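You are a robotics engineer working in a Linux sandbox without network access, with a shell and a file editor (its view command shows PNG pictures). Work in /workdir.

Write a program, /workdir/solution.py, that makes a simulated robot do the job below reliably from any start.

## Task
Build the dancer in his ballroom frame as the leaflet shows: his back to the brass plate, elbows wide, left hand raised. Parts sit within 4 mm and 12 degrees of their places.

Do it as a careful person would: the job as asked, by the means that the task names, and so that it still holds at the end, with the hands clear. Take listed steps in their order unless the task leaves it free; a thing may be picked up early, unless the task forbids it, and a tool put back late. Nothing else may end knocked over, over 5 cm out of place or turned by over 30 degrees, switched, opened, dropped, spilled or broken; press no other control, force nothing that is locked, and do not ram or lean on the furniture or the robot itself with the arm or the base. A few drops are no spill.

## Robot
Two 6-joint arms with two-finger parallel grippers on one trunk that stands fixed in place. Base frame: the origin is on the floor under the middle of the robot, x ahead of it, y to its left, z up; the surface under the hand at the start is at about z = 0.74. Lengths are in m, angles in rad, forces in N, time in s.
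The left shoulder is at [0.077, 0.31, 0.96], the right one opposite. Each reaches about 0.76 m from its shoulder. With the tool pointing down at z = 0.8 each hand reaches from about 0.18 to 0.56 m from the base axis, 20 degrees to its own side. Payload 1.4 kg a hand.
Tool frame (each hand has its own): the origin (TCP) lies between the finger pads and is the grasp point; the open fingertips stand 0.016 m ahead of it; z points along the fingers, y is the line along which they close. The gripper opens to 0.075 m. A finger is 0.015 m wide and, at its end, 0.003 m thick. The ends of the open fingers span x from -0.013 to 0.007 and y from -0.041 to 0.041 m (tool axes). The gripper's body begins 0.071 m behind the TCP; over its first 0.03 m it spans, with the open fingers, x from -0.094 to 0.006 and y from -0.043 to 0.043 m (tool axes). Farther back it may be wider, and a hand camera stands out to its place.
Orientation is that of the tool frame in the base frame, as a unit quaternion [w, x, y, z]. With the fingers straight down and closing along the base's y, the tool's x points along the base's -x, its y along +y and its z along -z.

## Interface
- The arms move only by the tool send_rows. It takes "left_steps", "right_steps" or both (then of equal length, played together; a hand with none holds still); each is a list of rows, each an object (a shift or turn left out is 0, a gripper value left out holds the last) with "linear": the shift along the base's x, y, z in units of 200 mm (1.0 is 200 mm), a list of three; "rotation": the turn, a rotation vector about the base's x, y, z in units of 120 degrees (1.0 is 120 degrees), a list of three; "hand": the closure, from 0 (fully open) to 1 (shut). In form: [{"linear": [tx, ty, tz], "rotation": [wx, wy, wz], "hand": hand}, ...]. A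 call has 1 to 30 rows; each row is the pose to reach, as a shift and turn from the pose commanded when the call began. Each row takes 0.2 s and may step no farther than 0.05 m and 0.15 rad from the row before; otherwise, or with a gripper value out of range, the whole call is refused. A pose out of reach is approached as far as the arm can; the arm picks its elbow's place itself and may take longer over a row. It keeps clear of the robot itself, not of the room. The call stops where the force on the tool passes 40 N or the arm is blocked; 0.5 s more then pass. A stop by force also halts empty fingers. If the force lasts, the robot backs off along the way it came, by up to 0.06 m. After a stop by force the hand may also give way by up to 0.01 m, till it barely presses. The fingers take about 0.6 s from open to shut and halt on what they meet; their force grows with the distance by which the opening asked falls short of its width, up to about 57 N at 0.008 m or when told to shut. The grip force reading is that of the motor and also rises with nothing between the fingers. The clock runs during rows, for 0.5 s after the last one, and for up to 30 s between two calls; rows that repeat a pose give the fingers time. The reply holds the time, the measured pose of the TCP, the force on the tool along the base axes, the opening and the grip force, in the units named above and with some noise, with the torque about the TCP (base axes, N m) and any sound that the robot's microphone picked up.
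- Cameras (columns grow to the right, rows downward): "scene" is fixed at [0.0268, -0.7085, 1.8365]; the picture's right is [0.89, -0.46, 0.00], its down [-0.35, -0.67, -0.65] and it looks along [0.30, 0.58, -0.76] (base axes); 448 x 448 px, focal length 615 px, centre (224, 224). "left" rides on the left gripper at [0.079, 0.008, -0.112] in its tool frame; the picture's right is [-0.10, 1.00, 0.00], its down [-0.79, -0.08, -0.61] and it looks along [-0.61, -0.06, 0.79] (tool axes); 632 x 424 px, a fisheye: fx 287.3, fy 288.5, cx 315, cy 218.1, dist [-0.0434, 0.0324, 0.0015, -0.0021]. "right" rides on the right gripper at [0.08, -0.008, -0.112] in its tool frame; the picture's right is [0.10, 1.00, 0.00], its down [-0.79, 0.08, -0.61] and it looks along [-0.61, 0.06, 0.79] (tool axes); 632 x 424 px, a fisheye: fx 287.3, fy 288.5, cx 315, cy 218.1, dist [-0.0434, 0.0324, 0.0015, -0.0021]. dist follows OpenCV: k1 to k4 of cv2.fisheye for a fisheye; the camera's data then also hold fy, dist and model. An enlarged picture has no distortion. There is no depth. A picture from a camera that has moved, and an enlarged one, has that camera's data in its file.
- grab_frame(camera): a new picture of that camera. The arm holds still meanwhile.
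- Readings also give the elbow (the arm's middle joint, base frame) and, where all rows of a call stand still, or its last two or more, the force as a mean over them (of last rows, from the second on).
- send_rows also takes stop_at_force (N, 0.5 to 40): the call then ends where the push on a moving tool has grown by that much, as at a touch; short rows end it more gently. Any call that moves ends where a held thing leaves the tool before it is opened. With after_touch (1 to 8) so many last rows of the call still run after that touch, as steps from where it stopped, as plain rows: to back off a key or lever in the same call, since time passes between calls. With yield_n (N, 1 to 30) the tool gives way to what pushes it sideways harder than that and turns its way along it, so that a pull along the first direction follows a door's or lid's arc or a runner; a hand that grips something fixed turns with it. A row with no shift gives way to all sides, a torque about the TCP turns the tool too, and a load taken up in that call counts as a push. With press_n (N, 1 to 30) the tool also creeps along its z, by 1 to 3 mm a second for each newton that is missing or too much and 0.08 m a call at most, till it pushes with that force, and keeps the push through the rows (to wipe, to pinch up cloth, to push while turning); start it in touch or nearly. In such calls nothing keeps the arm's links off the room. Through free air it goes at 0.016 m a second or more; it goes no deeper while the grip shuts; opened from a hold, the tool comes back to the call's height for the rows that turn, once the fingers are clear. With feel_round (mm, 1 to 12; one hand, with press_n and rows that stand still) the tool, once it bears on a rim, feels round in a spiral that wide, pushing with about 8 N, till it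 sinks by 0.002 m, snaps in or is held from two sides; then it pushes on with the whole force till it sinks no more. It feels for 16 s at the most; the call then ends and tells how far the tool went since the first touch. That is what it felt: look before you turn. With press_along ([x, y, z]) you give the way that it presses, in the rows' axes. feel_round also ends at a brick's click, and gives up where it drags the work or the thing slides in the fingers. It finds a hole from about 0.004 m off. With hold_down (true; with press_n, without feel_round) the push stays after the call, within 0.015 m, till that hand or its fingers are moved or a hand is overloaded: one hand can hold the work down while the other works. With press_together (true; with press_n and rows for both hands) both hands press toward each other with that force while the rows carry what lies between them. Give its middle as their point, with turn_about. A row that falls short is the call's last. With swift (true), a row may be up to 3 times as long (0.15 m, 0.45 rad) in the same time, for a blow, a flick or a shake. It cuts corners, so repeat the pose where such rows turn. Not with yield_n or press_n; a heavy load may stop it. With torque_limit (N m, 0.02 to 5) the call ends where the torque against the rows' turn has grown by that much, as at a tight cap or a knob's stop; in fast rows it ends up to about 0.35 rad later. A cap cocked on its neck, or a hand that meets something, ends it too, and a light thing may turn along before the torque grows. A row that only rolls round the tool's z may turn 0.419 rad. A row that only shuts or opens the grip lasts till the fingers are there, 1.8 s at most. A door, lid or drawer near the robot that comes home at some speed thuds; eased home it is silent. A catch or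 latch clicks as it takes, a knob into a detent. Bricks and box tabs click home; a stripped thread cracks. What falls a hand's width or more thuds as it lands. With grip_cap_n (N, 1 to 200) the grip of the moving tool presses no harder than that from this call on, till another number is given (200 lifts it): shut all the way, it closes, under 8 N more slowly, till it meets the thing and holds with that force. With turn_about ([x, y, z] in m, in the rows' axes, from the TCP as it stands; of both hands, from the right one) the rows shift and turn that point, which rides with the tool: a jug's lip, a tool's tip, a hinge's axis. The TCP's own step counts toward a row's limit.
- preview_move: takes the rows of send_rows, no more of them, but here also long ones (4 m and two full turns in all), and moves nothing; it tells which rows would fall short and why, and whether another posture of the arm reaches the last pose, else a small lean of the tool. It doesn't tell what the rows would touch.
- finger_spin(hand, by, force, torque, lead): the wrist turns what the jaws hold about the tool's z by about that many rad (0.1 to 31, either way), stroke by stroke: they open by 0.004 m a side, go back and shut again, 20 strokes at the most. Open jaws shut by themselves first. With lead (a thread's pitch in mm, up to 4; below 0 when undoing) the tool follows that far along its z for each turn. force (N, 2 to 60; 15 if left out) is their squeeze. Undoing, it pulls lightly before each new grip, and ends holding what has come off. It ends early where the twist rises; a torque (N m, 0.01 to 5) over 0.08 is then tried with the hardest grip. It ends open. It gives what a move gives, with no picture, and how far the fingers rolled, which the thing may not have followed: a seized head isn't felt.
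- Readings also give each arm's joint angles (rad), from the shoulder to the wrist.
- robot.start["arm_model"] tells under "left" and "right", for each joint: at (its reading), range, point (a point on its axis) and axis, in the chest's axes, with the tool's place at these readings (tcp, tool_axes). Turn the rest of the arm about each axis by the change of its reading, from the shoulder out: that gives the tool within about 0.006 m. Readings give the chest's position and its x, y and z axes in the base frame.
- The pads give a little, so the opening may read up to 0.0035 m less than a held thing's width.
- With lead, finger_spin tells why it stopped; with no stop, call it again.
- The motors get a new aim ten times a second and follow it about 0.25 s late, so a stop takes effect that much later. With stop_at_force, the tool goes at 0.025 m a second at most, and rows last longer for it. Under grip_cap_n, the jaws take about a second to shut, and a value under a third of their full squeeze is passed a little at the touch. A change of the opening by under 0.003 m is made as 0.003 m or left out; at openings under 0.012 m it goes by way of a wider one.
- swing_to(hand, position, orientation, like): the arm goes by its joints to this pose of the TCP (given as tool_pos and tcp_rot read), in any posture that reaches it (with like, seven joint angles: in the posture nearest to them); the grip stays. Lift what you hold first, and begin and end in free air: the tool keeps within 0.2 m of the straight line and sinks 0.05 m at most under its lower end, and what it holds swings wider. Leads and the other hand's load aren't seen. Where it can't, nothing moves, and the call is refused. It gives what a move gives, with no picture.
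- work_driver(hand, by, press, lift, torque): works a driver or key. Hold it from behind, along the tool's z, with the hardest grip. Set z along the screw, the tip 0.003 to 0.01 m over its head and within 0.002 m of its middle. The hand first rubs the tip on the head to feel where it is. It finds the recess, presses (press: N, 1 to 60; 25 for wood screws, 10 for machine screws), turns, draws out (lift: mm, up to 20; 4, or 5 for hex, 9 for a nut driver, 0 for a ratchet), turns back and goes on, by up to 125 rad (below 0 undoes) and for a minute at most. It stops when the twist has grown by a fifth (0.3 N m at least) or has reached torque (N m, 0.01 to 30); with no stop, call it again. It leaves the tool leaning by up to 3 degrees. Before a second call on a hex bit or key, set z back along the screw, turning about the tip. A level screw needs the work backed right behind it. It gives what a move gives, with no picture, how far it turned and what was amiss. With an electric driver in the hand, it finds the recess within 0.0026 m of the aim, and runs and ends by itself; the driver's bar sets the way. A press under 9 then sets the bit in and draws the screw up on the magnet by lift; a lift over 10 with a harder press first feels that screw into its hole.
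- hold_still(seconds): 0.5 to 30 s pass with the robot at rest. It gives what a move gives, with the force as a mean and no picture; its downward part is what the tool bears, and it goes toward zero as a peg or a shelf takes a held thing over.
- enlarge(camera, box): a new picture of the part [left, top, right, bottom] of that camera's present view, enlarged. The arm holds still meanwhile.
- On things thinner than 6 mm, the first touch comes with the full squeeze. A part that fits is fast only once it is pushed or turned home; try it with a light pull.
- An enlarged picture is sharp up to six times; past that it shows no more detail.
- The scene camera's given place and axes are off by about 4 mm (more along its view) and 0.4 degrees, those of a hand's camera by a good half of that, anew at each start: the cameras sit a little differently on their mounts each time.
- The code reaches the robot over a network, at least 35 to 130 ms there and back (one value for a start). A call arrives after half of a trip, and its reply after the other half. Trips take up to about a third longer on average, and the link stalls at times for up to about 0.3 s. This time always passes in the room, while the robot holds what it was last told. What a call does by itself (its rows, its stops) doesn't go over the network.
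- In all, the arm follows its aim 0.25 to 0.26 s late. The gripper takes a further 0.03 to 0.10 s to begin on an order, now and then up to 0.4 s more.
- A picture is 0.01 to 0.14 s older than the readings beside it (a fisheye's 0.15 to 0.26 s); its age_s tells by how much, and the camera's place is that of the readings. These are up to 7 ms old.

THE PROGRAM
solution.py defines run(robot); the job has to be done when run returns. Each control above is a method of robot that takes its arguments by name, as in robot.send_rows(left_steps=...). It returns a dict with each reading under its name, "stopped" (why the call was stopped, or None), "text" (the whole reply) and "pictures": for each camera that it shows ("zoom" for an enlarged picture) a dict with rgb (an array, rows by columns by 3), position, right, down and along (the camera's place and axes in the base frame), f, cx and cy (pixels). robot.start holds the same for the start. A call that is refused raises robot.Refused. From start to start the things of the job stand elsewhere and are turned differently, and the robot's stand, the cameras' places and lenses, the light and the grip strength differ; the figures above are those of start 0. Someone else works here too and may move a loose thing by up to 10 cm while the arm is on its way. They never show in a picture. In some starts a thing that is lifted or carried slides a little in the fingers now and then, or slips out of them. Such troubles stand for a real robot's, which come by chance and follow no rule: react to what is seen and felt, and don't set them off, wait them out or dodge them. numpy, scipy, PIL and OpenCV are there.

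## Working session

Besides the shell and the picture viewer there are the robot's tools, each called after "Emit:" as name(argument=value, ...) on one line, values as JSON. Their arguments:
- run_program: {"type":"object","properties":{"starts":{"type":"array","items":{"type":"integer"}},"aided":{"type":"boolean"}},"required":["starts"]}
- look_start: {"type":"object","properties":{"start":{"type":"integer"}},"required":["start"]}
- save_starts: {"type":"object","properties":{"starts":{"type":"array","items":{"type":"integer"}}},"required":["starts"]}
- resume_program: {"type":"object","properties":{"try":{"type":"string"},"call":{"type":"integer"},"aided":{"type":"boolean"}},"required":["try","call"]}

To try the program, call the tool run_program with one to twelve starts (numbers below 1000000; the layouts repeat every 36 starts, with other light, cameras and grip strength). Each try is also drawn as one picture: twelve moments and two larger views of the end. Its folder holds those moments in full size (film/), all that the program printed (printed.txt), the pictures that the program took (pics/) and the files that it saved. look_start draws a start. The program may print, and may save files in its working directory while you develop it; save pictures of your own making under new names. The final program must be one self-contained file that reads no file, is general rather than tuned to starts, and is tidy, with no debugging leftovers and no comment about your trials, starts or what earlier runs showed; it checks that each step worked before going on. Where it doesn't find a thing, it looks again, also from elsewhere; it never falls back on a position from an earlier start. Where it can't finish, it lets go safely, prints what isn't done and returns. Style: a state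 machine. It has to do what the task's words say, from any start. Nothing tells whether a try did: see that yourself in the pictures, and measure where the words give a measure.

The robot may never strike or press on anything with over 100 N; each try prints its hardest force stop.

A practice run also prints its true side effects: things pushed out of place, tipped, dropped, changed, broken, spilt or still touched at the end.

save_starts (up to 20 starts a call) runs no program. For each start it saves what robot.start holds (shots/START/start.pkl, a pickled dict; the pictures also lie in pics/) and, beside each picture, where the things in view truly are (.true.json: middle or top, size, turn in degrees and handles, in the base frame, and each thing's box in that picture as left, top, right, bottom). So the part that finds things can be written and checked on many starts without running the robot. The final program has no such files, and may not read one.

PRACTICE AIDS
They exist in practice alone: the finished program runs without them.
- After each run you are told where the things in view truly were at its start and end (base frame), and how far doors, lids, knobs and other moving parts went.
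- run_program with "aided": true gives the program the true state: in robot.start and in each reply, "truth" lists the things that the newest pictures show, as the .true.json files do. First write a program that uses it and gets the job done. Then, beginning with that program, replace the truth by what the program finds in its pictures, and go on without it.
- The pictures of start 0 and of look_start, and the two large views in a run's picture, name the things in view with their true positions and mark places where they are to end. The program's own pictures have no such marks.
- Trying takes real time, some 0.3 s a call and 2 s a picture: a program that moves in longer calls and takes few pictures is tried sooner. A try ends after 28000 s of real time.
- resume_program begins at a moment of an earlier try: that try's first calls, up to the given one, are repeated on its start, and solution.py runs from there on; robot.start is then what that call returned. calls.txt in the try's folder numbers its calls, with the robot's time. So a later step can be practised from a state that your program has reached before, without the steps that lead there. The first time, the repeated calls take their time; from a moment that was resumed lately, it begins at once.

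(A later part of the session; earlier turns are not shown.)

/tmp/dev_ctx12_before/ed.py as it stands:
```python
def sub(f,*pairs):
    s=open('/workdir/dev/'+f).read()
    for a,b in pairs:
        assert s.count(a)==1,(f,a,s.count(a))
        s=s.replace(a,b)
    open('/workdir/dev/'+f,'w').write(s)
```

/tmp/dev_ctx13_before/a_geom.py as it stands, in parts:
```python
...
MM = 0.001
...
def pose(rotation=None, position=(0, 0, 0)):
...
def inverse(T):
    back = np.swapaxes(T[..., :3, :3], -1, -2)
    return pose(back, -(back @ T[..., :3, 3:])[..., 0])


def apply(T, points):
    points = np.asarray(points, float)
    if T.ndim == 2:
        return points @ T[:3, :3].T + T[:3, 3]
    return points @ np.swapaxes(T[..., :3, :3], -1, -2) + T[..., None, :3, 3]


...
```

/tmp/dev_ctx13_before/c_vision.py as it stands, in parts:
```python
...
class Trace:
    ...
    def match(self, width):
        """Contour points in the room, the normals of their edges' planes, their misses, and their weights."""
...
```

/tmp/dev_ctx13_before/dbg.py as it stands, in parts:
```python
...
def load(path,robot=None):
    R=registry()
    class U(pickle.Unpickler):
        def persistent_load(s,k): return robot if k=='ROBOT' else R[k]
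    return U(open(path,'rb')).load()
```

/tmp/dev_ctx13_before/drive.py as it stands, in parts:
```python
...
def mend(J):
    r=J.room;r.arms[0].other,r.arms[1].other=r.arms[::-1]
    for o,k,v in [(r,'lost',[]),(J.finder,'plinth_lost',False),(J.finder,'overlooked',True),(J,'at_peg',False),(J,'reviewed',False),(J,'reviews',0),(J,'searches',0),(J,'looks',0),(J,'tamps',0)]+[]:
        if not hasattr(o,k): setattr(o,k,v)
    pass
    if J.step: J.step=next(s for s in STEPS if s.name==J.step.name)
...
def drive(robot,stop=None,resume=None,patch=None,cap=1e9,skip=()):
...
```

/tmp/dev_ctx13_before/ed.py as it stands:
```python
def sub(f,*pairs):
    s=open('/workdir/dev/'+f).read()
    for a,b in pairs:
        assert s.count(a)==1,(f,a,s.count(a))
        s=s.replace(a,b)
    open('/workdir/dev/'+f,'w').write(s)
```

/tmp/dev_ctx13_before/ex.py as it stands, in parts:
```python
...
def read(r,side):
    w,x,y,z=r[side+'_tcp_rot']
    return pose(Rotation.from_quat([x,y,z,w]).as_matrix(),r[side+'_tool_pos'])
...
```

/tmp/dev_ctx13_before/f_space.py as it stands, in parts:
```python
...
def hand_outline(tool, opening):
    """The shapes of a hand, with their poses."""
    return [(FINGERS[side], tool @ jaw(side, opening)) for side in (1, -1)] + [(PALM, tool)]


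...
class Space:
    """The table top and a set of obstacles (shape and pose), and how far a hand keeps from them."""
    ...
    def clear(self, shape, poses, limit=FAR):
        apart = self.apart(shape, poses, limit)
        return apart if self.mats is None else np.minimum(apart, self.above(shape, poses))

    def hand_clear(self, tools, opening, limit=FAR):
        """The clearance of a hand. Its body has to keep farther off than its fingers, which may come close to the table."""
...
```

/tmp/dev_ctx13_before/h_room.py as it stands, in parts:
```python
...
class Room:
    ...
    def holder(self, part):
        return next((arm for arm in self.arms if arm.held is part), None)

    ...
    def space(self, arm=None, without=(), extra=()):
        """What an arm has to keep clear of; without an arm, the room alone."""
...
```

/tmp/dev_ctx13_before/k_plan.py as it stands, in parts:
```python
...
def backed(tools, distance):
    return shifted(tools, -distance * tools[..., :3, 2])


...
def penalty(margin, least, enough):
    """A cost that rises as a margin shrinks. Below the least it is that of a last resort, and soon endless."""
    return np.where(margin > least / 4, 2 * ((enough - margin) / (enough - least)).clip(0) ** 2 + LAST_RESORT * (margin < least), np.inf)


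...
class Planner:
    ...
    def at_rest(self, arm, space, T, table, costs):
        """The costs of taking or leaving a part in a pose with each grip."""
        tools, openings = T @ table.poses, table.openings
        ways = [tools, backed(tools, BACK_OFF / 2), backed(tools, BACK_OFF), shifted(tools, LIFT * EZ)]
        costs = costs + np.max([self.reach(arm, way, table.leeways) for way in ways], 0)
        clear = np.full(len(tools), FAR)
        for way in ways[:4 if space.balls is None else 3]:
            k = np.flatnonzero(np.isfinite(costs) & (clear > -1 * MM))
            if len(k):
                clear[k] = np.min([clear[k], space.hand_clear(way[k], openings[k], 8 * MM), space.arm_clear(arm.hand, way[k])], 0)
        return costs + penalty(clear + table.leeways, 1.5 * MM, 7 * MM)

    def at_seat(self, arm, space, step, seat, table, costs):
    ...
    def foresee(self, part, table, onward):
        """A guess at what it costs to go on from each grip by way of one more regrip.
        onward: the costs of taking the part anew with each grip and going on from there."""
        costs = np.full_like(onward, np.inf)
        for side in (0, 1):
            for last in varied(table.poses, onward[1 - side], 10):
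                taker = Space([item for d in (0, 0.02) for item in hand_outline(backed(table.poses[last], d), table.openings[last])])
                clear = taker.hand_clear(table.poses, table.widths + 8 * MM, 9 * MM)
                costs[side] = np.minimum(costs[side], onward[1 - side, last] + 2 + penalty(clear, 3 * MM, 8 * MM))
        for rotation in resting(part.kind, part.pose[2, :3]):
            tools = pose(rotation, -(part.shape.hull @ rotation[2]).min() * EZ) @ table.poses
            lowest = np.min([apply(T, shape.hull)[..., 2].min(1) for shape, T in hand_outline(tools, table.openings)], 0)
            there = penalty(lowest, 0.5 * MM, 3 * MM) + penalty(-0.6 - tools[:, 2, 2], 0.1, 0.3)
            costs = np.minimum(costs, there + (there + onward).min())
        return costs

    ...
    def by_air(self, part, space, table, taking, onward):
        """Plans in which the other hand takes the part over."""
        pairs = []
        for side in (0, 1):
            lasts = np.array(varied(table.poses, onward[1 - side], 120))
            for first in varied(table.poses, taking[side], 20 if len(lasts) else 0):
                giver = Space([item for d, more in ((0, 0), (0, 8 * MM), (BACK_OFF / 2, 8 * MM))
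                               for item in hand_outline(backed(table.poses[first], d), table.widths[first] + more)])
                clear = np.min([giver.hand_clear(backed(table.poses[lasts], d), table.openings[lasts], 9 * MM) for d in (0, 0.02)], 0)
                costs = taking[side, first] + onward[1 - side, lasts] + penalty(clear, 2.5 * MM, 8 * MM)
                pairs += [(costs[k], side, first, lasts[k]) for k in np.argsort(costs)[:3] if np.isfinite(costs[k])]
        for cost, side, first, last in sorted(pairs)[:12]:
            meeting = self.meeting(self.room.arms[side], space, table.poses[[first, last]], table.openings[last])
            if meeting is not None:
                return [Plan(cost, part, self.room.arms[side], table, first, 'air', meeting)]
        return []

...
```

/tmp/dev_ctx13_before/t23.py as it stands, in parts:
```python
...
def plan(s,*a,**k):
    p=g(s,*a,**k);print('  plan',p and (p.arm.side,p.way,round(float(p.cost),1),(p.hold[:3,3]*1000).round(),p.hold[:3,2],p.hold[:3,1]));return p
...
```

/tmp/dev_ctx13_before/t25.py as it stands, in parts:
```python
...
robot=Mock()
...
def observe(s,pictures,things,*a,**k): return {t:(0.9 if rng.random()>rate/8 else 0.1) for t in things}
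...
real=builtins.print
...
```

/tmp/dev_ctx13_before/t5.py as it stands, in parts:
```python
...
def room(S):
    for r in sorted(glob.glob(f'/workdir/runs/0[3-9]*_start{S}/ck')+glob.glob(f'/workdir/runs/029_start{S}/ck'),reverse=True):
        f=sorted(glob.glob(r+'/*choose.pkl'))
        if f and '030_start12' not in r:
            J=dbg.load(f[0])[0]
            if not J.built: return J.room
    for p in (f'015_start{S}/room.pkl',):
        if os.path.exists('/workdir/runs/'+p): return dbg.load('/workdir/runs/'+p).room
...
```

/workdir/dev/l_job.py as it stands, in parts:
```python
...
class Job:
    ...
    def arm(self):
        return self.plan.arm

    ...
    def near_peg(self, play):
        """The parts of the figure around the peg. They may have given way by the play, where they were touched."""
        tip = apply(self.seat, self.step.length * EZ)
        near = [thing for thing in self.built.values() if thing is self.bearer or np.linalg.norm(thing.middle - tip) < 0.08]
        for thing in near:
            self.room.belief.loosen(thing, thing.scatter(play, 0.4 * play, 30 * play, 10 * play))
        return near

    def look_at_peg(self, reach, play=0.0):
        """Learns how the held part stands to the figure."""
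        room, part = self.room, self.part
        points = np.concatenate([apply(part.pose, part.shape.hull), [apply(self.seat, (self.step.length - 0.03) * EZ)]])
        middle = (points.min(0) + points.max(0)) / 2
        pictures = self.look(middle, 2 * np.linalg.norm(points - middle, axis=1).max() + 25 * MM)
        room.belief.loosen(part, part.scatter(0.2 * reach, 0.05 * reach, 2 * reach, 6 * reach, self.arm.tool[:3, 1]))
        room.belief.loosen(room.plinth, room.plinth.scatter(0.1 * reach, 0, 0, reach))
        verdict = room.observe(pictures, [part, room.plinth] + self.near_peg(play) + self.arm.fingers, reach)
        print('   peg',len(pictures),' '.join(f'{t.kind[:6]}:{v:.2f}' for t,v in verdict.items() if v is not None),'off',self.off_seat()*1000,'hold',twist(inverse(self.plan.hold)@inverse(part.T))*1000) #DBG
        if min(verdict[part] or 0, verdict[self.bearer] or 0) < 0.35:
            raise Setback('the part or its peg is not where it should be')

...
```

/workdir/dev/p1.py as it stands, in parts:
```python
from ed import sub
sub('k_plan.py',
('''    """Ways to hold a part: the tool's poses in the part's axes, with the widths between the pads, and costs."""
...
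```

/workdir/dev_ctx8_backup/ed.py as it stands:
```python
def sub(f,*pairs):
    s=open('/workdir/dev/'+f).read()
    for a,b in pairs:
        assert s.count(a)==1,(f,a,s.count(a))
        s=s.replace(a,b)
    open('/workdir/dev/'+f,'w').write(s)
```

View /workdir/pics/t.png

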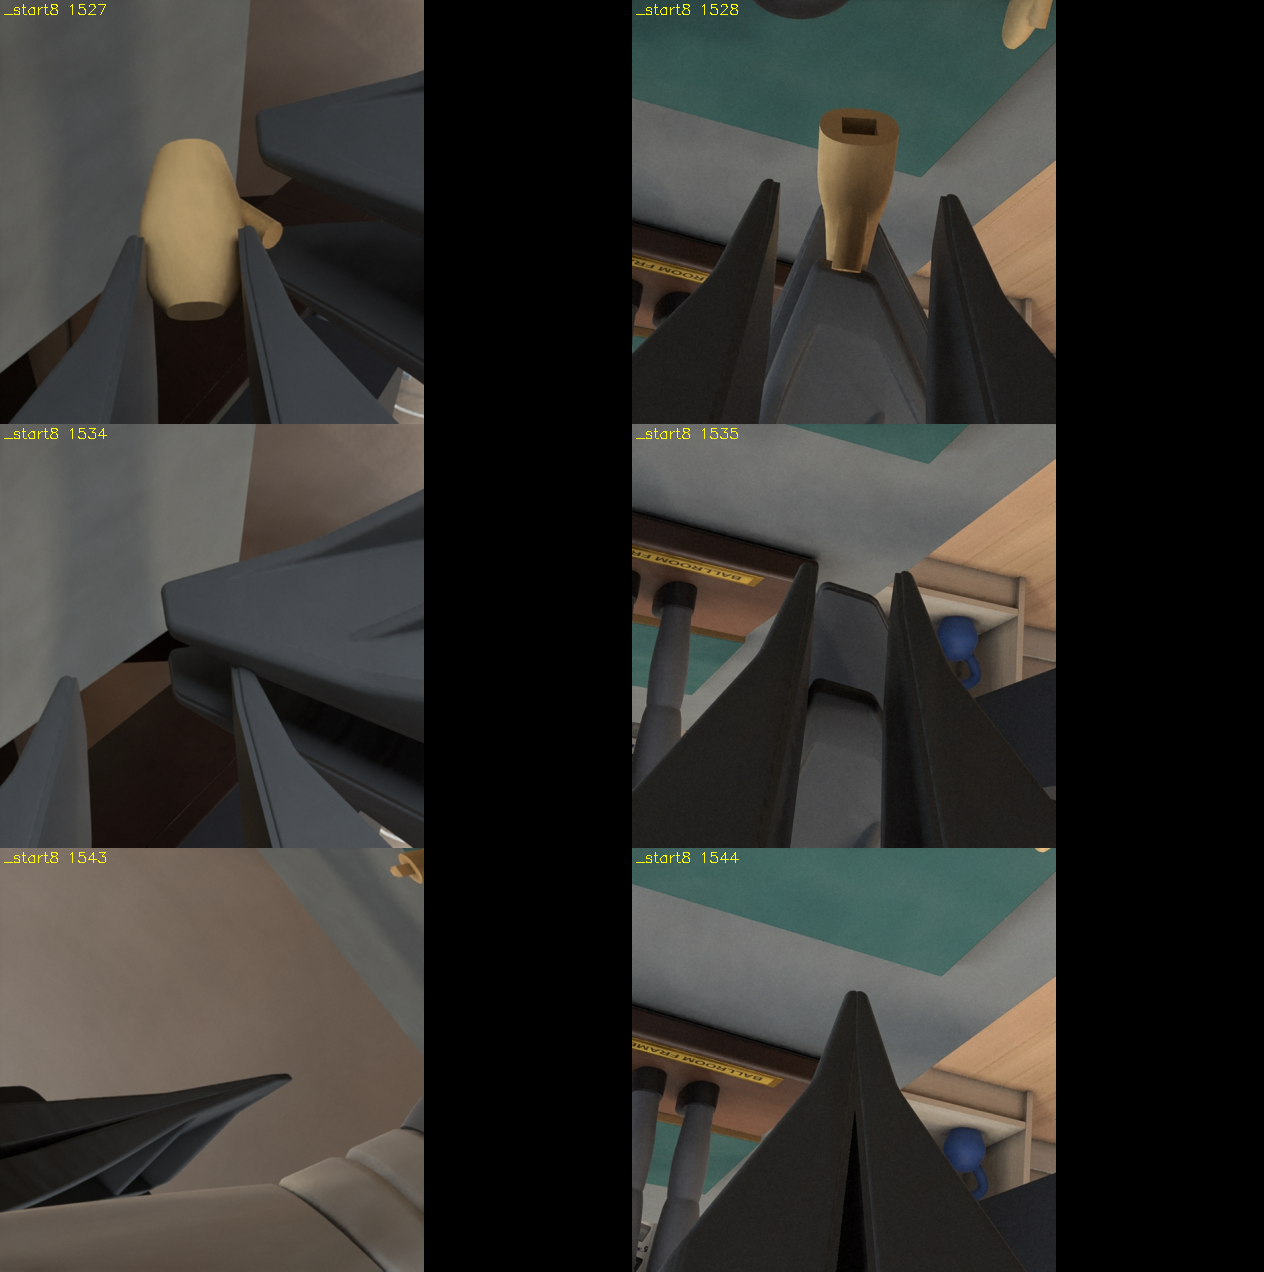

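```bash
cd /workdir/dev; cat f_space.py; cat > t26.py <<'EOF'
"""closed-finger clearance at past hand-overs"""
import os
os.environ['OMP_NUM_THREADS']=os.environ['OPENBLAS_NUM_THREADS']='1'
import sys,glob,re
from l_job import *
import dbg,drive
for run in sorted(glob.glob('/workdir/runs/03[37]_start*')):
    log=open(run+'/log.txt').read().split('\n')
    for f in sorted(glob.glob(run+'/ck/*_approach.pkl')):
        n=int(os.path.basename(f)[:4])
        i=next(i for i,l in enumerate(log) if l.startswith(f'[{n} ') and 'APPROACH' in l)
        if not any('OFFER' in l for l in log[i-4:i]): continue
        J,_=dbg.load(f);drive.mend(J);g=J.room.holder(J.part)
        if not g: continue
        tool=(J.part.pose@J.plan.hold)[None]
        sp=Space(hand_outline(g.tool,g.opening+1*MM))
        c=[sp.hand_clear(tool,w,9*MM)[0]*1000 for w in (J.plan.opening,J.plan.width)]
        nxt=[l.strip()[:60] for l in log[i:i+12] if re.match(r'   width|[a-z ]+: ',l)]
        print(run[-11:],n,J.part.kind,'open %.1f closed %.1f'%tuple(c),nxt)
EOF
python t26.py
```

```text
from e_belief import *


# ---------------------------------------------------------------- free space

FAR = 25 * MM
BALL_LINKS = np.array([ball[0] for ball in BALLS])
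BALL_CENTRES = np.array([[*np.multiply(ball[1], MM), 1] for ball in BALLS])
BALL_RADII = np.array([ball[2] for ball in BALLS]) * MM
BALL_SHAPES = [Shape(lathe(BLACK, [(-r, r * 0.4), (-r * 0.5, r * 0.9), (r * 0.5, r * 0.9), (r, r * 0.4)], count=8))
               for r in BALL_RADII / MM]


def ball_centres(side, q):
    frames = np.stack(links(side, q), -3)
    return np.einsum('...kij,kj->...ki', frames[..., BALL_LINKS, :3, :], BALL_CENTRES)


def jaw(side, opening):
    """The pose of a finger in its tool's axes."""
    return pose(position=np.multiply.outer(side * np.asarray(opening) / 2, EY))


def hand_outline(tool, opening):
    """The shapes of a hand, with their poses."""
    return [(FINGERS[side], tool @ jaw(side, opening)) for side in (1, -1)] + [(PALM, tool)]


def beside(points, T, half):
    """How far points lie beside a level rectangle (negative over it)."""
    return (np.abs((points[..., :2] - T[:2, 3]) @ T[:2, :2]) - half).max(-1)


class Space:
    """The table top and a set of obstacles (shape and pose), and how far a hand keeps from them."""

    def __init__(self, obstacles, mats=None, plinth=None, balls=None):
        self.mats, self.plinth, self.balls = mats, plinth, balls
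        self.bundles = np.concatenate([apply(T, shape.cloud()) for shape, T in obstacles]).astype(np.float32)
        self.centres = (self.bundles.min(1) + self.bundles.max(1)) / 2
        self.radii = np.linalg.norm(self.bundles - self.centres[:, None], axis=-1).max(1)
        self.tree = None

    def off_mats(self, points):
        return np.minimum(*[beside(points, T, MAT_HALF) for T in self.mats])

    def ground(self, points, border=2 * MM):
        """The height of the table, mat or plinth under points."""
        on_plinth = self.plinth is not None and beside(points, self.plinth, PLINTH_HALF) < -3 * MM
        return TABLE_HEIGHT + np.maximum(MAT_HEIGHT * (self.off_mats(points) < border), PLINTH_HEIGHT * on_plinth)

    def above(self, shape, poses):
        """How high a shape keeps above the ground."""
        points = apply(poses, shape.hull)
        return (points[..., 2] - self.ground(points)).min(-1)

    def apart(self, shape, poses, limit=FAR):
        """The distance between a shape, in each of its poses, and the obstacles."""
        out = np.full(len(poses), limit)
        for first in range(0, len(poses), 100):
            back = inverse(poses[first:first + 100]).astype(np.float32)
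            outside = (np.abs(apply(back, self.centres) - shape.middle) - shape.half).max(-1)
            which, bundle = np.nonzero(outside < self.radii + limit)
            if len(which):
                local = self.bundles[bundle] @ back[which, :3, :3].transpose(0, 2, 1) + back[which, None, :3, 3]
                np.minimum.at(out, first + which, shape.distance(local).min(1))
        return out

    def clear(self, shape, poses, limit=FAR):
        apart = self.apart(shape, poses, limit)
        return apart if self.mats is None else np.minimum(apart, self.above(shape, poses))

    def hand_clear(self, tools, opening, limit=FAR):
        """The clearance of a hand. Its body has to keep farther off than its fingers, which may come close to the table."""
        jaws = [(SOLID_FINGERS[side], tools @ jaw(side, opening)) for side in (1, -1)]
        out = np.full(len(tools), limit)
        if self.mats is not None:
            out = np.min([out, self.above(PALM, tools) - 4 * MM] + [2.5 * self.above(*finger) + 0.5 * MM for finger in jaws], 0)
        for shape, poses, margin in [(*finger, 0) for finger in jaws] + [(PALM, tools, 4 * MM)]:
            k = out > -5 * MM
            out[k] = np.minimum(out[k], self.apart(shape, poses[k], limit + margin) - margin)
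        return out

    def arm_clear(self, hand, tools, others=None):
        """The clearance of an arm's links from the room, of links and hand from the balls of the other arm,
        and of the hand from the robot's body, which the robot reckons by its readings."""
        others = self.balls if others is None else others
        self.tree = self.tree or cKDTree(self.bundles.reshape(-1, 3)[::2])
        balls = ball_centres(hand.side, solve_joints(hand.side, tools))
        centres, radii = balls[:, 3:], BALL_RADII[3:]
        apart = np.minimum(self.tree.query(centres, distance_upper_bound=0.1)[0], centres[..., 2] - TABLE_HEIGHT - MAT_HEIGHT)
        out = (apart - radii).min(1) - 8 * MM
        if others is not None:
            links_apart = np.linalg.norm(centres[:, :, None] - others, axis=-1) - radii[:, None] - BALL_RADII
            local = apply(inverse(tools), others)
            hand_apart = np.minimum(PALM.depth(local), HAND_ROOM.depth(local)) - BALL_RADII
            out = np.minimum(out, np.minimum(links_apart.min((1, 2)), hand_apart.min(1)) - 15 * MM)
        own = apply(inverse(tools), balls[:, :5])
        body = 2.5 * (BODY.apart(PALM, forward(hand.side, hand.joints(tools, rough=True))) - 13 * MM)
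        return np.min([out, body, (np.minimum(PALM.depth(own), HAND_ROOM.depth(own)) - BALL_RADII[:5]).min(1)], 0)


BODY = Space([(BEAM, np.eye(4))])
/033_start2 844 left scapula open 5.1 closed 5.1 ['width 35.8 35.3 miss [ 1.5  0.3 -1.7 -0.7  5.   8.3]']
/033_start2 924 right scapula open 9.0 closed 9.0 ['width 35.8 35.3 miss [-0.1  0.2 -0.2  0.6  1.4  1.2]']
/033_start2 1431 level hand open 9.0 closed 9.0 ['width 9.6 8.0 miss [ 0.9 -0.4 -1.   3.3  1.   5.3]']
/033_start3 1051 left scapula open 7.7 closed 9.0 ['width 3.8 4.0 miss [ 0.6  0.4 -0.   1.9 -2.3  1. ]']
/033_start3 1166 right scapula open 2.8 closed 5.1 ['width 7.8 7.1 miss [-0.7  0.2 -0.5 -2.  -1.8  3.7]']
/033_start3 1682 raised hand open 5.6 closed 2.1 ['width 14.2 12.4 miss [ 0.3  1.  -0.3  1.5 -1.6  8.1]']
/033_start3 1822 level hand open 6.5 closed 8.1 ['width 9.6 8.0 miss [ 0.4 -0.2 -0.4  1.4  3.6  0.4]']
/033_start4 1004 left scapula open 4.6 closed 0.4 ['width 35.8 35.7 miss [-0.1  1.   0.   5.7 -7.  -2.2]']
/033_start4 1121 right scapula open 7.7 closed 7.7 ['width 35.8 35.4 miss [ 0.3  0.  -0.1  3.3  0.8  7.3]']
/033_start4 1452 raised hand open 5.1 closed 5.1 ['width 14.2 12.6 miss [ 0.   0.1 -0.1 -7.   0.8  4.3]']
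/033_start4 1479 raised hand open 4.7 closed 4.7 ['width 11.0 10.2 miss [-0.7  0.6 -0.3  5.1  1.2 -1. ]']
/033_start5 796 chest open 9.0 closed 9.0 ['width 41.5 39.8 miss [ 0.6  0.7  0.2 -3.7  1.3  3.6]']
/033_start5 1265 level forearm open 6.4 closed 6.4 ['width 17.7 16.7 miss [ 1.3  0.2 -1.1  1.9  2.2  1.8]']
/033_start5 1710 level hand open 7.7 closed 8.8 ['width 9.7 7.9 miss [ 0.1 -0.4 -1.4  2.4  0.6 -2.8]']
/033_start7 794 waist ring open 8.7 closed 4.8 ['width 33.1 32.3 miss [ 0.  -0.1  1.  -2.8  0.4  0.4]']
/033_start7 1312 level forearm open 6.8 closed 6.8 ['width 18.7 17.7 miss [ 0.5 -1.4 -0.2  3.9 -3.1 -1.4]', 'width 19.3 18.0 miss [ 0.3 -0.4  0.6  4.6 -0.2 -5.7]']
/033_start7 1491 level hand open 9.0 closed 9.0 ['width 19.4 17.5 miss [-0.2  0.2 -0.9  1.   4.1 14.2]']
037_start10 1199 waist ring open 6.4 closed 2.8 ['width 33.1 32.2 miss [-0.7 -0.   0.2 -0.7 -1.9  4.1]']
037_start10 1342 left scapula open 7.7 closed 7.7 ['width 35.8 35.3 miss [ 0.5 -0.2 -0.7 -0.7  0.   1.6]']
037_start11 892 left scapula open 9.0 closed 9.0 ['width 35.8 35.3 miss [-0.   0.5 -0.  -0.8  3.7  1.8]']
037_start11 1280 level forearm open 6.4 closed 7.3 ['width 17.7 16.8 miss [ 0.2 -0.2  0.3 -6.4 -4.6  2.2]']
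037_start12 937 right scapula open 7.0 closed 9.0 ['width 3.8 3.6 miss [-0.9 -0.5  0.5  2.4  3.   3.8]']
037_start12 1180 level forearm open 9.0 closed 9.0 ['width 17.1 15.5 miss [-0.7 -0.4  0.3 -5.  -2.7 -0.7]']
037_start13 725 pelvis open 9.0 closed 9.0 ['width 37.0 35.7 miss [ 0.6 -0.1  0.7 13.9  9.7  6.9]']
037_start13 1019 left scapula open 6.8 closed 6.8 ['width 3.8 4.2 miss [-0.6 -0.1 -0.2  2.6  9.6 -4.9]']
037_start13 1048 left scapula open 8.2 closed 8.2 ['width 35.8 35.3 miss [ 0.1  0.3 -1.1  1.8  0.7  2.3]']
037_start13 1505 level forearm open 8.0 closed 8.0 ['width 17.7 16.8 miss [ 0.1 -0.2 -0.7  7.9 -1.   5.9]']
037_start14 976 waist ring open 6.7 closed 2.8 ['width 33.1 32.2 miss [-0.2 -0.4  0.8 -0.7  2.4  2.8]']
037_start14 1218 right scapula open 9.0 closed 9.0 ['width 3.8 4.1 miss [-0.6 -0.1 -0.4  2.1  3.6  7.6]']
037_start14 1243 right scapula open 9.0 closed 9.0 ['width 35.8 35.3 miss [ 0.3  0.6 -0.6 -0.2  1.6  4.7]']
037_start14 1587 raised hand open 6.6 closed 1.4 ['width 14.2 12.5 miss [  0.1  -0.1   0.6  -3.    0.4 -11.5]']
037_start17 809 left scapula open 6.3 closed 1.8 ['width 35.8 35.4 miss [-0.5 -0.  -1.   0.1  1.7  3.2]']
037_start17 900 right scapula open 9.0 closed 4.2 ['width 35.8 35.7 miss [-0.3  0.8 -0.2  1.   0.2  2.2]']
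037_start17 1558 raised forearm open 7.7 closed 7.7 ['width 17.3 15.0 miss [ 0.3  0.3  0.4  2.1 -0.5 -0.2]']
037_start17 1644 level forearm open 9.0 closed 9.0 ['width 17.7 17.1 miss [-0.2 -0.5  0.2  1.7 -1.9 -5.5]']
/037_start8 912 right scapula open 6.4 closed 6.4 ['width 35.8 35.3 miss [ 0.4  0.3 -1.   0.7  3.  -1.9]']
/037_start8 1516 raised hand open 4.2 closed 0.2 ['width 14.2 13.8 miss [-1.   0.1 -1.1  5.6  0.4  3. ]', 'raised hand: the part is not to be seen in the fingers']
/037_start8 1616 raised hand open 6.4 closed 3.8 ['width 14.0 12.3 miss [-0.8 -0.4 -0.2 -2.  -5.  -2.6]']
/037_start8 1775 raised hand open 6.6 closed 6.6 ['width 12.0 10.8 miss [-0.1  0.  -0.7  0.2 -4.4  1.2]']
/037_start9 1003 left scapula open 9.0 closed 9.0 ['width 35.8 35.0 miss [ 0.4 -0.5 -0.1 -0.1  1.7  0.6]']
/037_start9 1403 level forearm open 6.8 closed 6.8 ['width 19.2 17.5 miss [ 0.4  0.2  0.4 -2.1  1.5 -2.2]']
/037_start9 1601 level hand open 9.0 closed 9.0 ['width 19.4 17.8 miss [ 1.   0.3  1.1 -6.2  1.   4.3]']
```

```bash
cd /workdir/dev; python - <<'EOF'
from ed import sub
sub('l_job.py',("""        verdict = room.observe(pictures, [part, room.plinth] + self.near_peg(play) + self.arm.fingers, reach)
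""","""        near = self.near_peg(play)
        verdict = room.observe(pictures, [part, room.plinth] + near + self.arm.fingers, reach)
"""),("""        if min(verdict[part] or 0, verdict[self.bearer] or 0) < 0.35:
""","""        witnesses = near if verdict[self.bearer] is None else [self.bearer]
        if min(verdict[part] or 0, max((verdict[thing] or 0 for thing in witnesses), default=0)) < 0.35:
"""))
sub('k_plan.py',("""        return costs + penalty(clear + table.leeways, 1.5 * MM, 7 * MM)
""","""        k = np.flatnonzero(np.isfinite(costs) & (clear > -1 * MM))
        if space.balls is not None and len(k):    # the fingers mustn't close on those of the other hand
            clear[k] = np.minimum(clear[k], space.hand_clear(tools[k], table.widths[k], 8 * MM))
        return costs + penalty(clear + table.leeways, 1.5 * MM, 7 * MM)
"""),("""                clear = np.min([giver.hand_clear(backed(table.poses[lasts], d), table.openings[lasts], 9 * MM) for d in (0, 0.02)], 0)
""","""                clear = np.min([giver.hand_clear(backed(table.poses[lasts], d), table.openings[lasts], 9 * MM) for d in (0, 0.02)]
                               + [giver.hand_clear(table.poses[lasts], table.widths[lasts], 8 * MM) + 1 * MM], 0)
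"""),("""                taker = Space([item for d in (0, 0.02) for item in hand_outline(backed(table.poses[last], d), table.openings[last])])
""","""                taker = Space([item for d, openings in ((0, table.widths), (0, table.openings), (0.02, table.openings))
                               for item in hand_outline(backed(table.poses[last], d), openings[last])])
"""))
EOF
cat t25.py; cat a_geom.py | sed -n 95,167p
```

```text
"""mock run: perfect robot, vision stubbed, random failures. t25.py RUN_startS failure_rate seed"""
import os,glob,sys,time,traceback
os.environ['OMP_NUM_THREADS']=os.environ['OPENBLAS_NUM_THREADS']='1'
from l_job import *
import l_job,j_find,dbg,drive,builtins
np.set_printoptions(precision=1,suppress=True,linewidth=200)
run,rate,seed=sys.argv[1],float(sys.argv[2]),int(sys.argv[3]);rng=np.random.default_rng(seed)
os.makedirs('/tmp/mock',exist_ok=True);os.chdir('/tmp/mock')
class Mock:
    class Refused(Exception): pass
    def __init__(s): s.n=0;s.rows=0
    def setup(s,J):
        s.J=J;s.T={a.side:a.aim.copy() for a in J.room.arms};s.o={a.side:a.opening for a in J.room.arms}
    def reply(s):
        r={'stopped':None,'text':''};s.n+=1
        for k,T in s.T.items():
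            x,y,z,w=Rotation.from_matrix(T[:3,:3]).as_quat();r[k+'_tcp_rot']=[w,x,y,z];r[k+'_tool_pos']=T[:3,3].copy();r[k+'_opening']=s.o[k];r[k+'_gripper_force']=0;r[k+'_ft_force']=r[k+'_ft_torque']=[0,0,0]
        s.last=r;return r
    def hold_still(s,seconds): return s.reply()
    def send_rows(s,**k):
        side='left' if 'left_steps' in k else 'right';rows=k[side+'_steps'];T0=s.T[side];prev=T0;s.rows+=len(rows)
        for row in rows:
            T=pose(turn(np.array(row['rotation'])*120*DEG)@T0[:3,:3],T0[:3,3]+np.array(row['linear'])*.2)
            a,b=gap(T,prev)
            if a>.05 or b>.15: raise s.Refused(f'row too long {a:.3f} {b:.3f}')
            prev=T
        s.T[side]=T
        if 'hand' in row:
            o=(1-row['hand'])*WIDEST;arm=[a for a in s.J.room.arms if a.side==side][0]
            if o==0:
                caller=sys._getframe(3).f_code.co_name
                o=s.o[side] if arm.held else s.J.plan.width-.001 if caller=='close_on' else 0
                if rng.random()<rate*(3 if caller=='recover' else 1): o=0
            s.o[side]=o
        return s.reply()
robot=Mock()
J,name=dbg.load(sorted(glob.glob(f'/workdir/runs/{run}/ck/*choose.pkl'))[0],robot);drive.mend(J);robot.setup(J)
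home={p:(p.pose.copy()) for p in J.room.parts}
Room.snap=lambda s,arm,point=None,width=None:(arm.settle(),object())[1]
def observe(s,pictures,things,*a,**k): return {t:(0.9 if rng.random()>rate/8 else 0.1) for t in things}
Room.observe=observe
def examine(s,part,pictures,moves):
    if not pictures: print('  NO PICTURES',sys._getframe(1).f_code.co_name);return False
    if sys._getframe(1).f_code.co_name=='verify' and rng.random()<4*rate: part.put(shifted(part.pose,.004*EZ),part.carrier)
    return rng.random()>rate
Finder.examine=examine
Finder.take_stock=lambda s,arm,earlier:None
def comb(s,low,high):
    R=s.room;R.dismiss(R.arms[0]);R.dismiss(R.arms[1])
    for p,T in home.items():
        if p not in R.parts: R.parts.append(p);R.assume(p,T,R.table)
Finder.comb=comb
l_job.hole_turn=lambda *a:0 if rng.random()>5*rate else None
real=builtins.print
def quiet(*a,**k):
    if not(a and str(a[0]).startswith('   ')): real(*a,**k)
builtins.print=quiet
state=getattr(J,name);t=time.time();cur=None;line=[]
while state:
    if J.step is not cur:
        if cur: real(f'{cur.name:17s}{time.time()-t:4.0f}s',' '.join(line),flush=True)
        cur=J.step;line=[];t=time.time()
    if state.__name__ not in('choose','decide','take','gauge','align','thread','lower','verify'): line.append(state.__name__)
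    state=J.advance(state)
real(' '.join(line),'calls',robot.n,'rows',robot.rows)


def about(axis, angle):
    """Rotation matrices about a coordinate axis (0, 1 or 2) for an array of angles."""
    angle = np.asarray(angle, float)
    out = np.zeros(angle.shape + (3, 3))
    i, j = (axis + 1) % 3, (axis + 2) % 3
    out[..., axis, axis] = 1
    out[..., i, i] = out[..., j, j] = np.cos(angle)
    out[..., j, i] = np.sin(angle)
    out[..., i, j] = -np.sin(angle)
    return out


# ---------------------------------------------------------------- arm kinematics
# Joints: base, shoulder, elbow, wrist pitch, wrist yaw, roll. At zero the upper arm stands up
# and the forearm and the tool point ahead.

BASE = {'left': np.array([0.06, 0.3, 0.96]), 'right': np.array([0.06, -0.3, 0.96])}
JOINT_AXES = (2, 1, 1, 1, 2, 0)
JOINT_OFFSETS = np.array([[0, 0, 0], [0.02, 0, 0], [0, 0, 0.264], [0.245, 0, 0.06], [0.074, 0, 0], [0, 0, 0]])
FLANGE_TO_TOOL = pose([[0, 0, 1], [0, 1, 0], [-1, 0, 0]], [0.1663, 0, -0.044])
JOINT_LOW = np.array([-2.2, -1.536, -1.536, -1.536, -1.536, -2.059])
JOINT_HIGH = np.array([2.2, 2.059, 1.483, 1.536, 1.536, 2.059])


def links(side, q):
    """Poses of the six links and of the tool for joint angles of shape (..., 6)."""
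    q = np.asarray(q, float)
    T = pose(position=BASE[side])
    out = []
    for j in range(6):
        T = T @ pose(about(JOINT_AXES[j], q[..., j]), JOINT_OFFSETS[j])
        out.append(T)
    return out + [T @ FLANGE_TO_TOOL]


def forward(side, q):
    return links(side, q)[-1]


def solve_joints(side, T):
    """Joint angles for tool poses; the elbow is stretched where a pose is out of reach."""
    flange = T @ inverse(FLANGE_TO_TOOL)
    wrist = flange[..., :3, 3] - BASE[side]
    base = np.arctan2(wrist[..., 1], wrist[..., 0])
    R = about(2, -base) @ flange[..., :3, :3]
    pitch = np.arctan2(-R[..., 2, 0], R[..., 0, 0])
    pitch = np.where(pitch < -2, pitch + 2 * np.pi, pitch)
    yaw = np.arcsin(np.clip(R[..., 1, 0], -1, 1))
    roll = np.arctan2(-R[..., 1, 2], R[..., 1, 1])
    r = np.hypot(wrist[..., 0], wrist[..., 1]) - 0.02 - 0.074 * np.cos(pitch)
    z = wrist[..., 2] + 0.074 * np.sin(pitch)
    upper, fore = 0.264, np.hypot(0.245, 0.06)
    cosine = (r * r + z * z - upper ** 2 - fore ** 2) / (2 * upper * fore)
    bend = np.arccos(np.clip(cosine, -1, 1))
    shoulder = np.arctan2(r, z) - np.arctan2(fore * np.sin(bend), upper + fore * np.cos(bend))
    elbow = bend - np.arctan2(0.245, 0.06)
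    return np.stack([base, shoulder, elbow, pitch - shoulder - elbow, yaw, roll], -1)


def slack(q):
    """How far (rad) joint angles keep from the joints' limits and from a stretched elbow."""
    stretch = (q[..., 2] + np.arctan2(0.245, 0.06) - 0.3) / 2
    return np.minimum(np.minimum(q - JOINT_LOW, JOINT_HIGH - q).min(-1), stretch)


def jacobian(side, q, point):
    """Motion (shift, then turn) of a point that rides on the hand, for each joint."""
    frames = links(side, q)
    axes = np.array([frames[j][:3, JOINT_AXES[j]] for j in range(6)])
    origins = np.array([frames[j][:3, 3] for j in range(6)])
    return np.vstack([cross(axes, point - origins).T, axes.T])
```

```bash
cd /workdir/dev; python - <<'EOF'
from ed import sub
sub('t25.py',("""            prev=T
""","""            prev=T
            arm=[a for a in s.J.room.arms if a.side==side][0]
            if arm.held and len(rows)>1 and sys._getframe(2).f_code.co_name=='follow':
                p=apply(inverse(s.J.room.table.T),(T@inverse(arm.read)@arm.tool)[:3,3]);INSIDE.append((min((p[:2]-TABLE_LOW).min(),(TABLE_HIGH-p[:2]).min()),p[2]))
"""),("class Mock:","INSIDE=[]\nclass Mock:"),("""real(' '.join(line),'calls',robot.n,'rows',robot.rows)""","""real(' '.join(line),'calls',robot.n,'rows',robot.rows)
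N={'plinth':np.eye(4)}
for st in STEPS: N[st.name]=N[st.bearer]@st.seat
real('worst seat',np.max([gap(J.room.plinth.pose@N[k],p.pose) for k,p in J.built.items()],0)*1000,len(J.built))
I=np.array(INSIDE);real('table x %.2f'%J.room.table.T[0,3],'carried rows',len(I),'outside %.2f'%(I[:,0]<0).mean(),'<4cm %.2f'%(I[:,0]<.04).mean(),'<8cm %.2f'%(I[:,0]<.08).mean(),'height %.2f'%I[:,1].mean())"""))
EOF
(timeout 560 python t25.py 037_start11 0 1 > /tmp/m1.out 2>&1 &); timeout 560 python t25.py 037_start8 0 1 > /tmp/m2.out 2>&1; sleep 20; tail -4 /tmp/m1.out /tmp/m2.out
```

```text
tail: option used in invalid context -- 4
```

```bash
cat /tmp/m1.out /tmp/m2.out; pgrep -f t25.py
```

```text
left shoe          24s approach carry
right shoe         10s approach carry
left shin           6s approach carry
right shin          6s approach carry
left thigh          3s approach carry
right thigh         2s approach carry
pelvis              2s approach carry
lower waist ring    2s approach carry
upper waist ring    9s approach carry
chest               7s approach offer approach carry
left scapula        3s approach carry
right scapula       4s approach offer approach carry
left upper arm      3s approach carry
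right upper arm     3s approach carry
raised forearm     13s approach carry
level forearm       8s approach put_down approach carry
raised hand        10s approach offer approach carry
level hand          6s approach put_down approach carry
neck ring           8s approach carry
The dancer is built.
approach put_down approach carry review finish calls 698 rows 6646
worst seat [0. 0.] 20
table x 0.47 carried rows 521 outside 0.02 <4cm 0.08 <8cm 0.13 height 0.23
left shoe           7s approach carry
right shoe         26s approach carry
left shin           5s approach carry
right shin         10s approach carry
left thigh          2s approach carry
right thigh         3s approach carry
pelvis             30s approach carry
lower waist ring   29s approach carry
upper waist ring   12s approach offer approach carry
chest               4s approach carry
left scapula        3s approach carry
right scapula      22s approach carry
left upper arm      8s approach put_down approach carry
right upper arm     4s approach carry
raised forearm     10s approach carry
level forearm      12s approach offer approach carry
raised hand        16s approach offer approach carry
level hand          9s approach offer approach carry
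neck ring          12s approach carry
The dancer is built.
approach put_down approach carry review finish calls 703 rows 6871
worst seat [0. 0.] 20
table x 0.42 carried rows 631 outside 0.01 <4cm 0.02 <8cm 0.10 height 0.23
```

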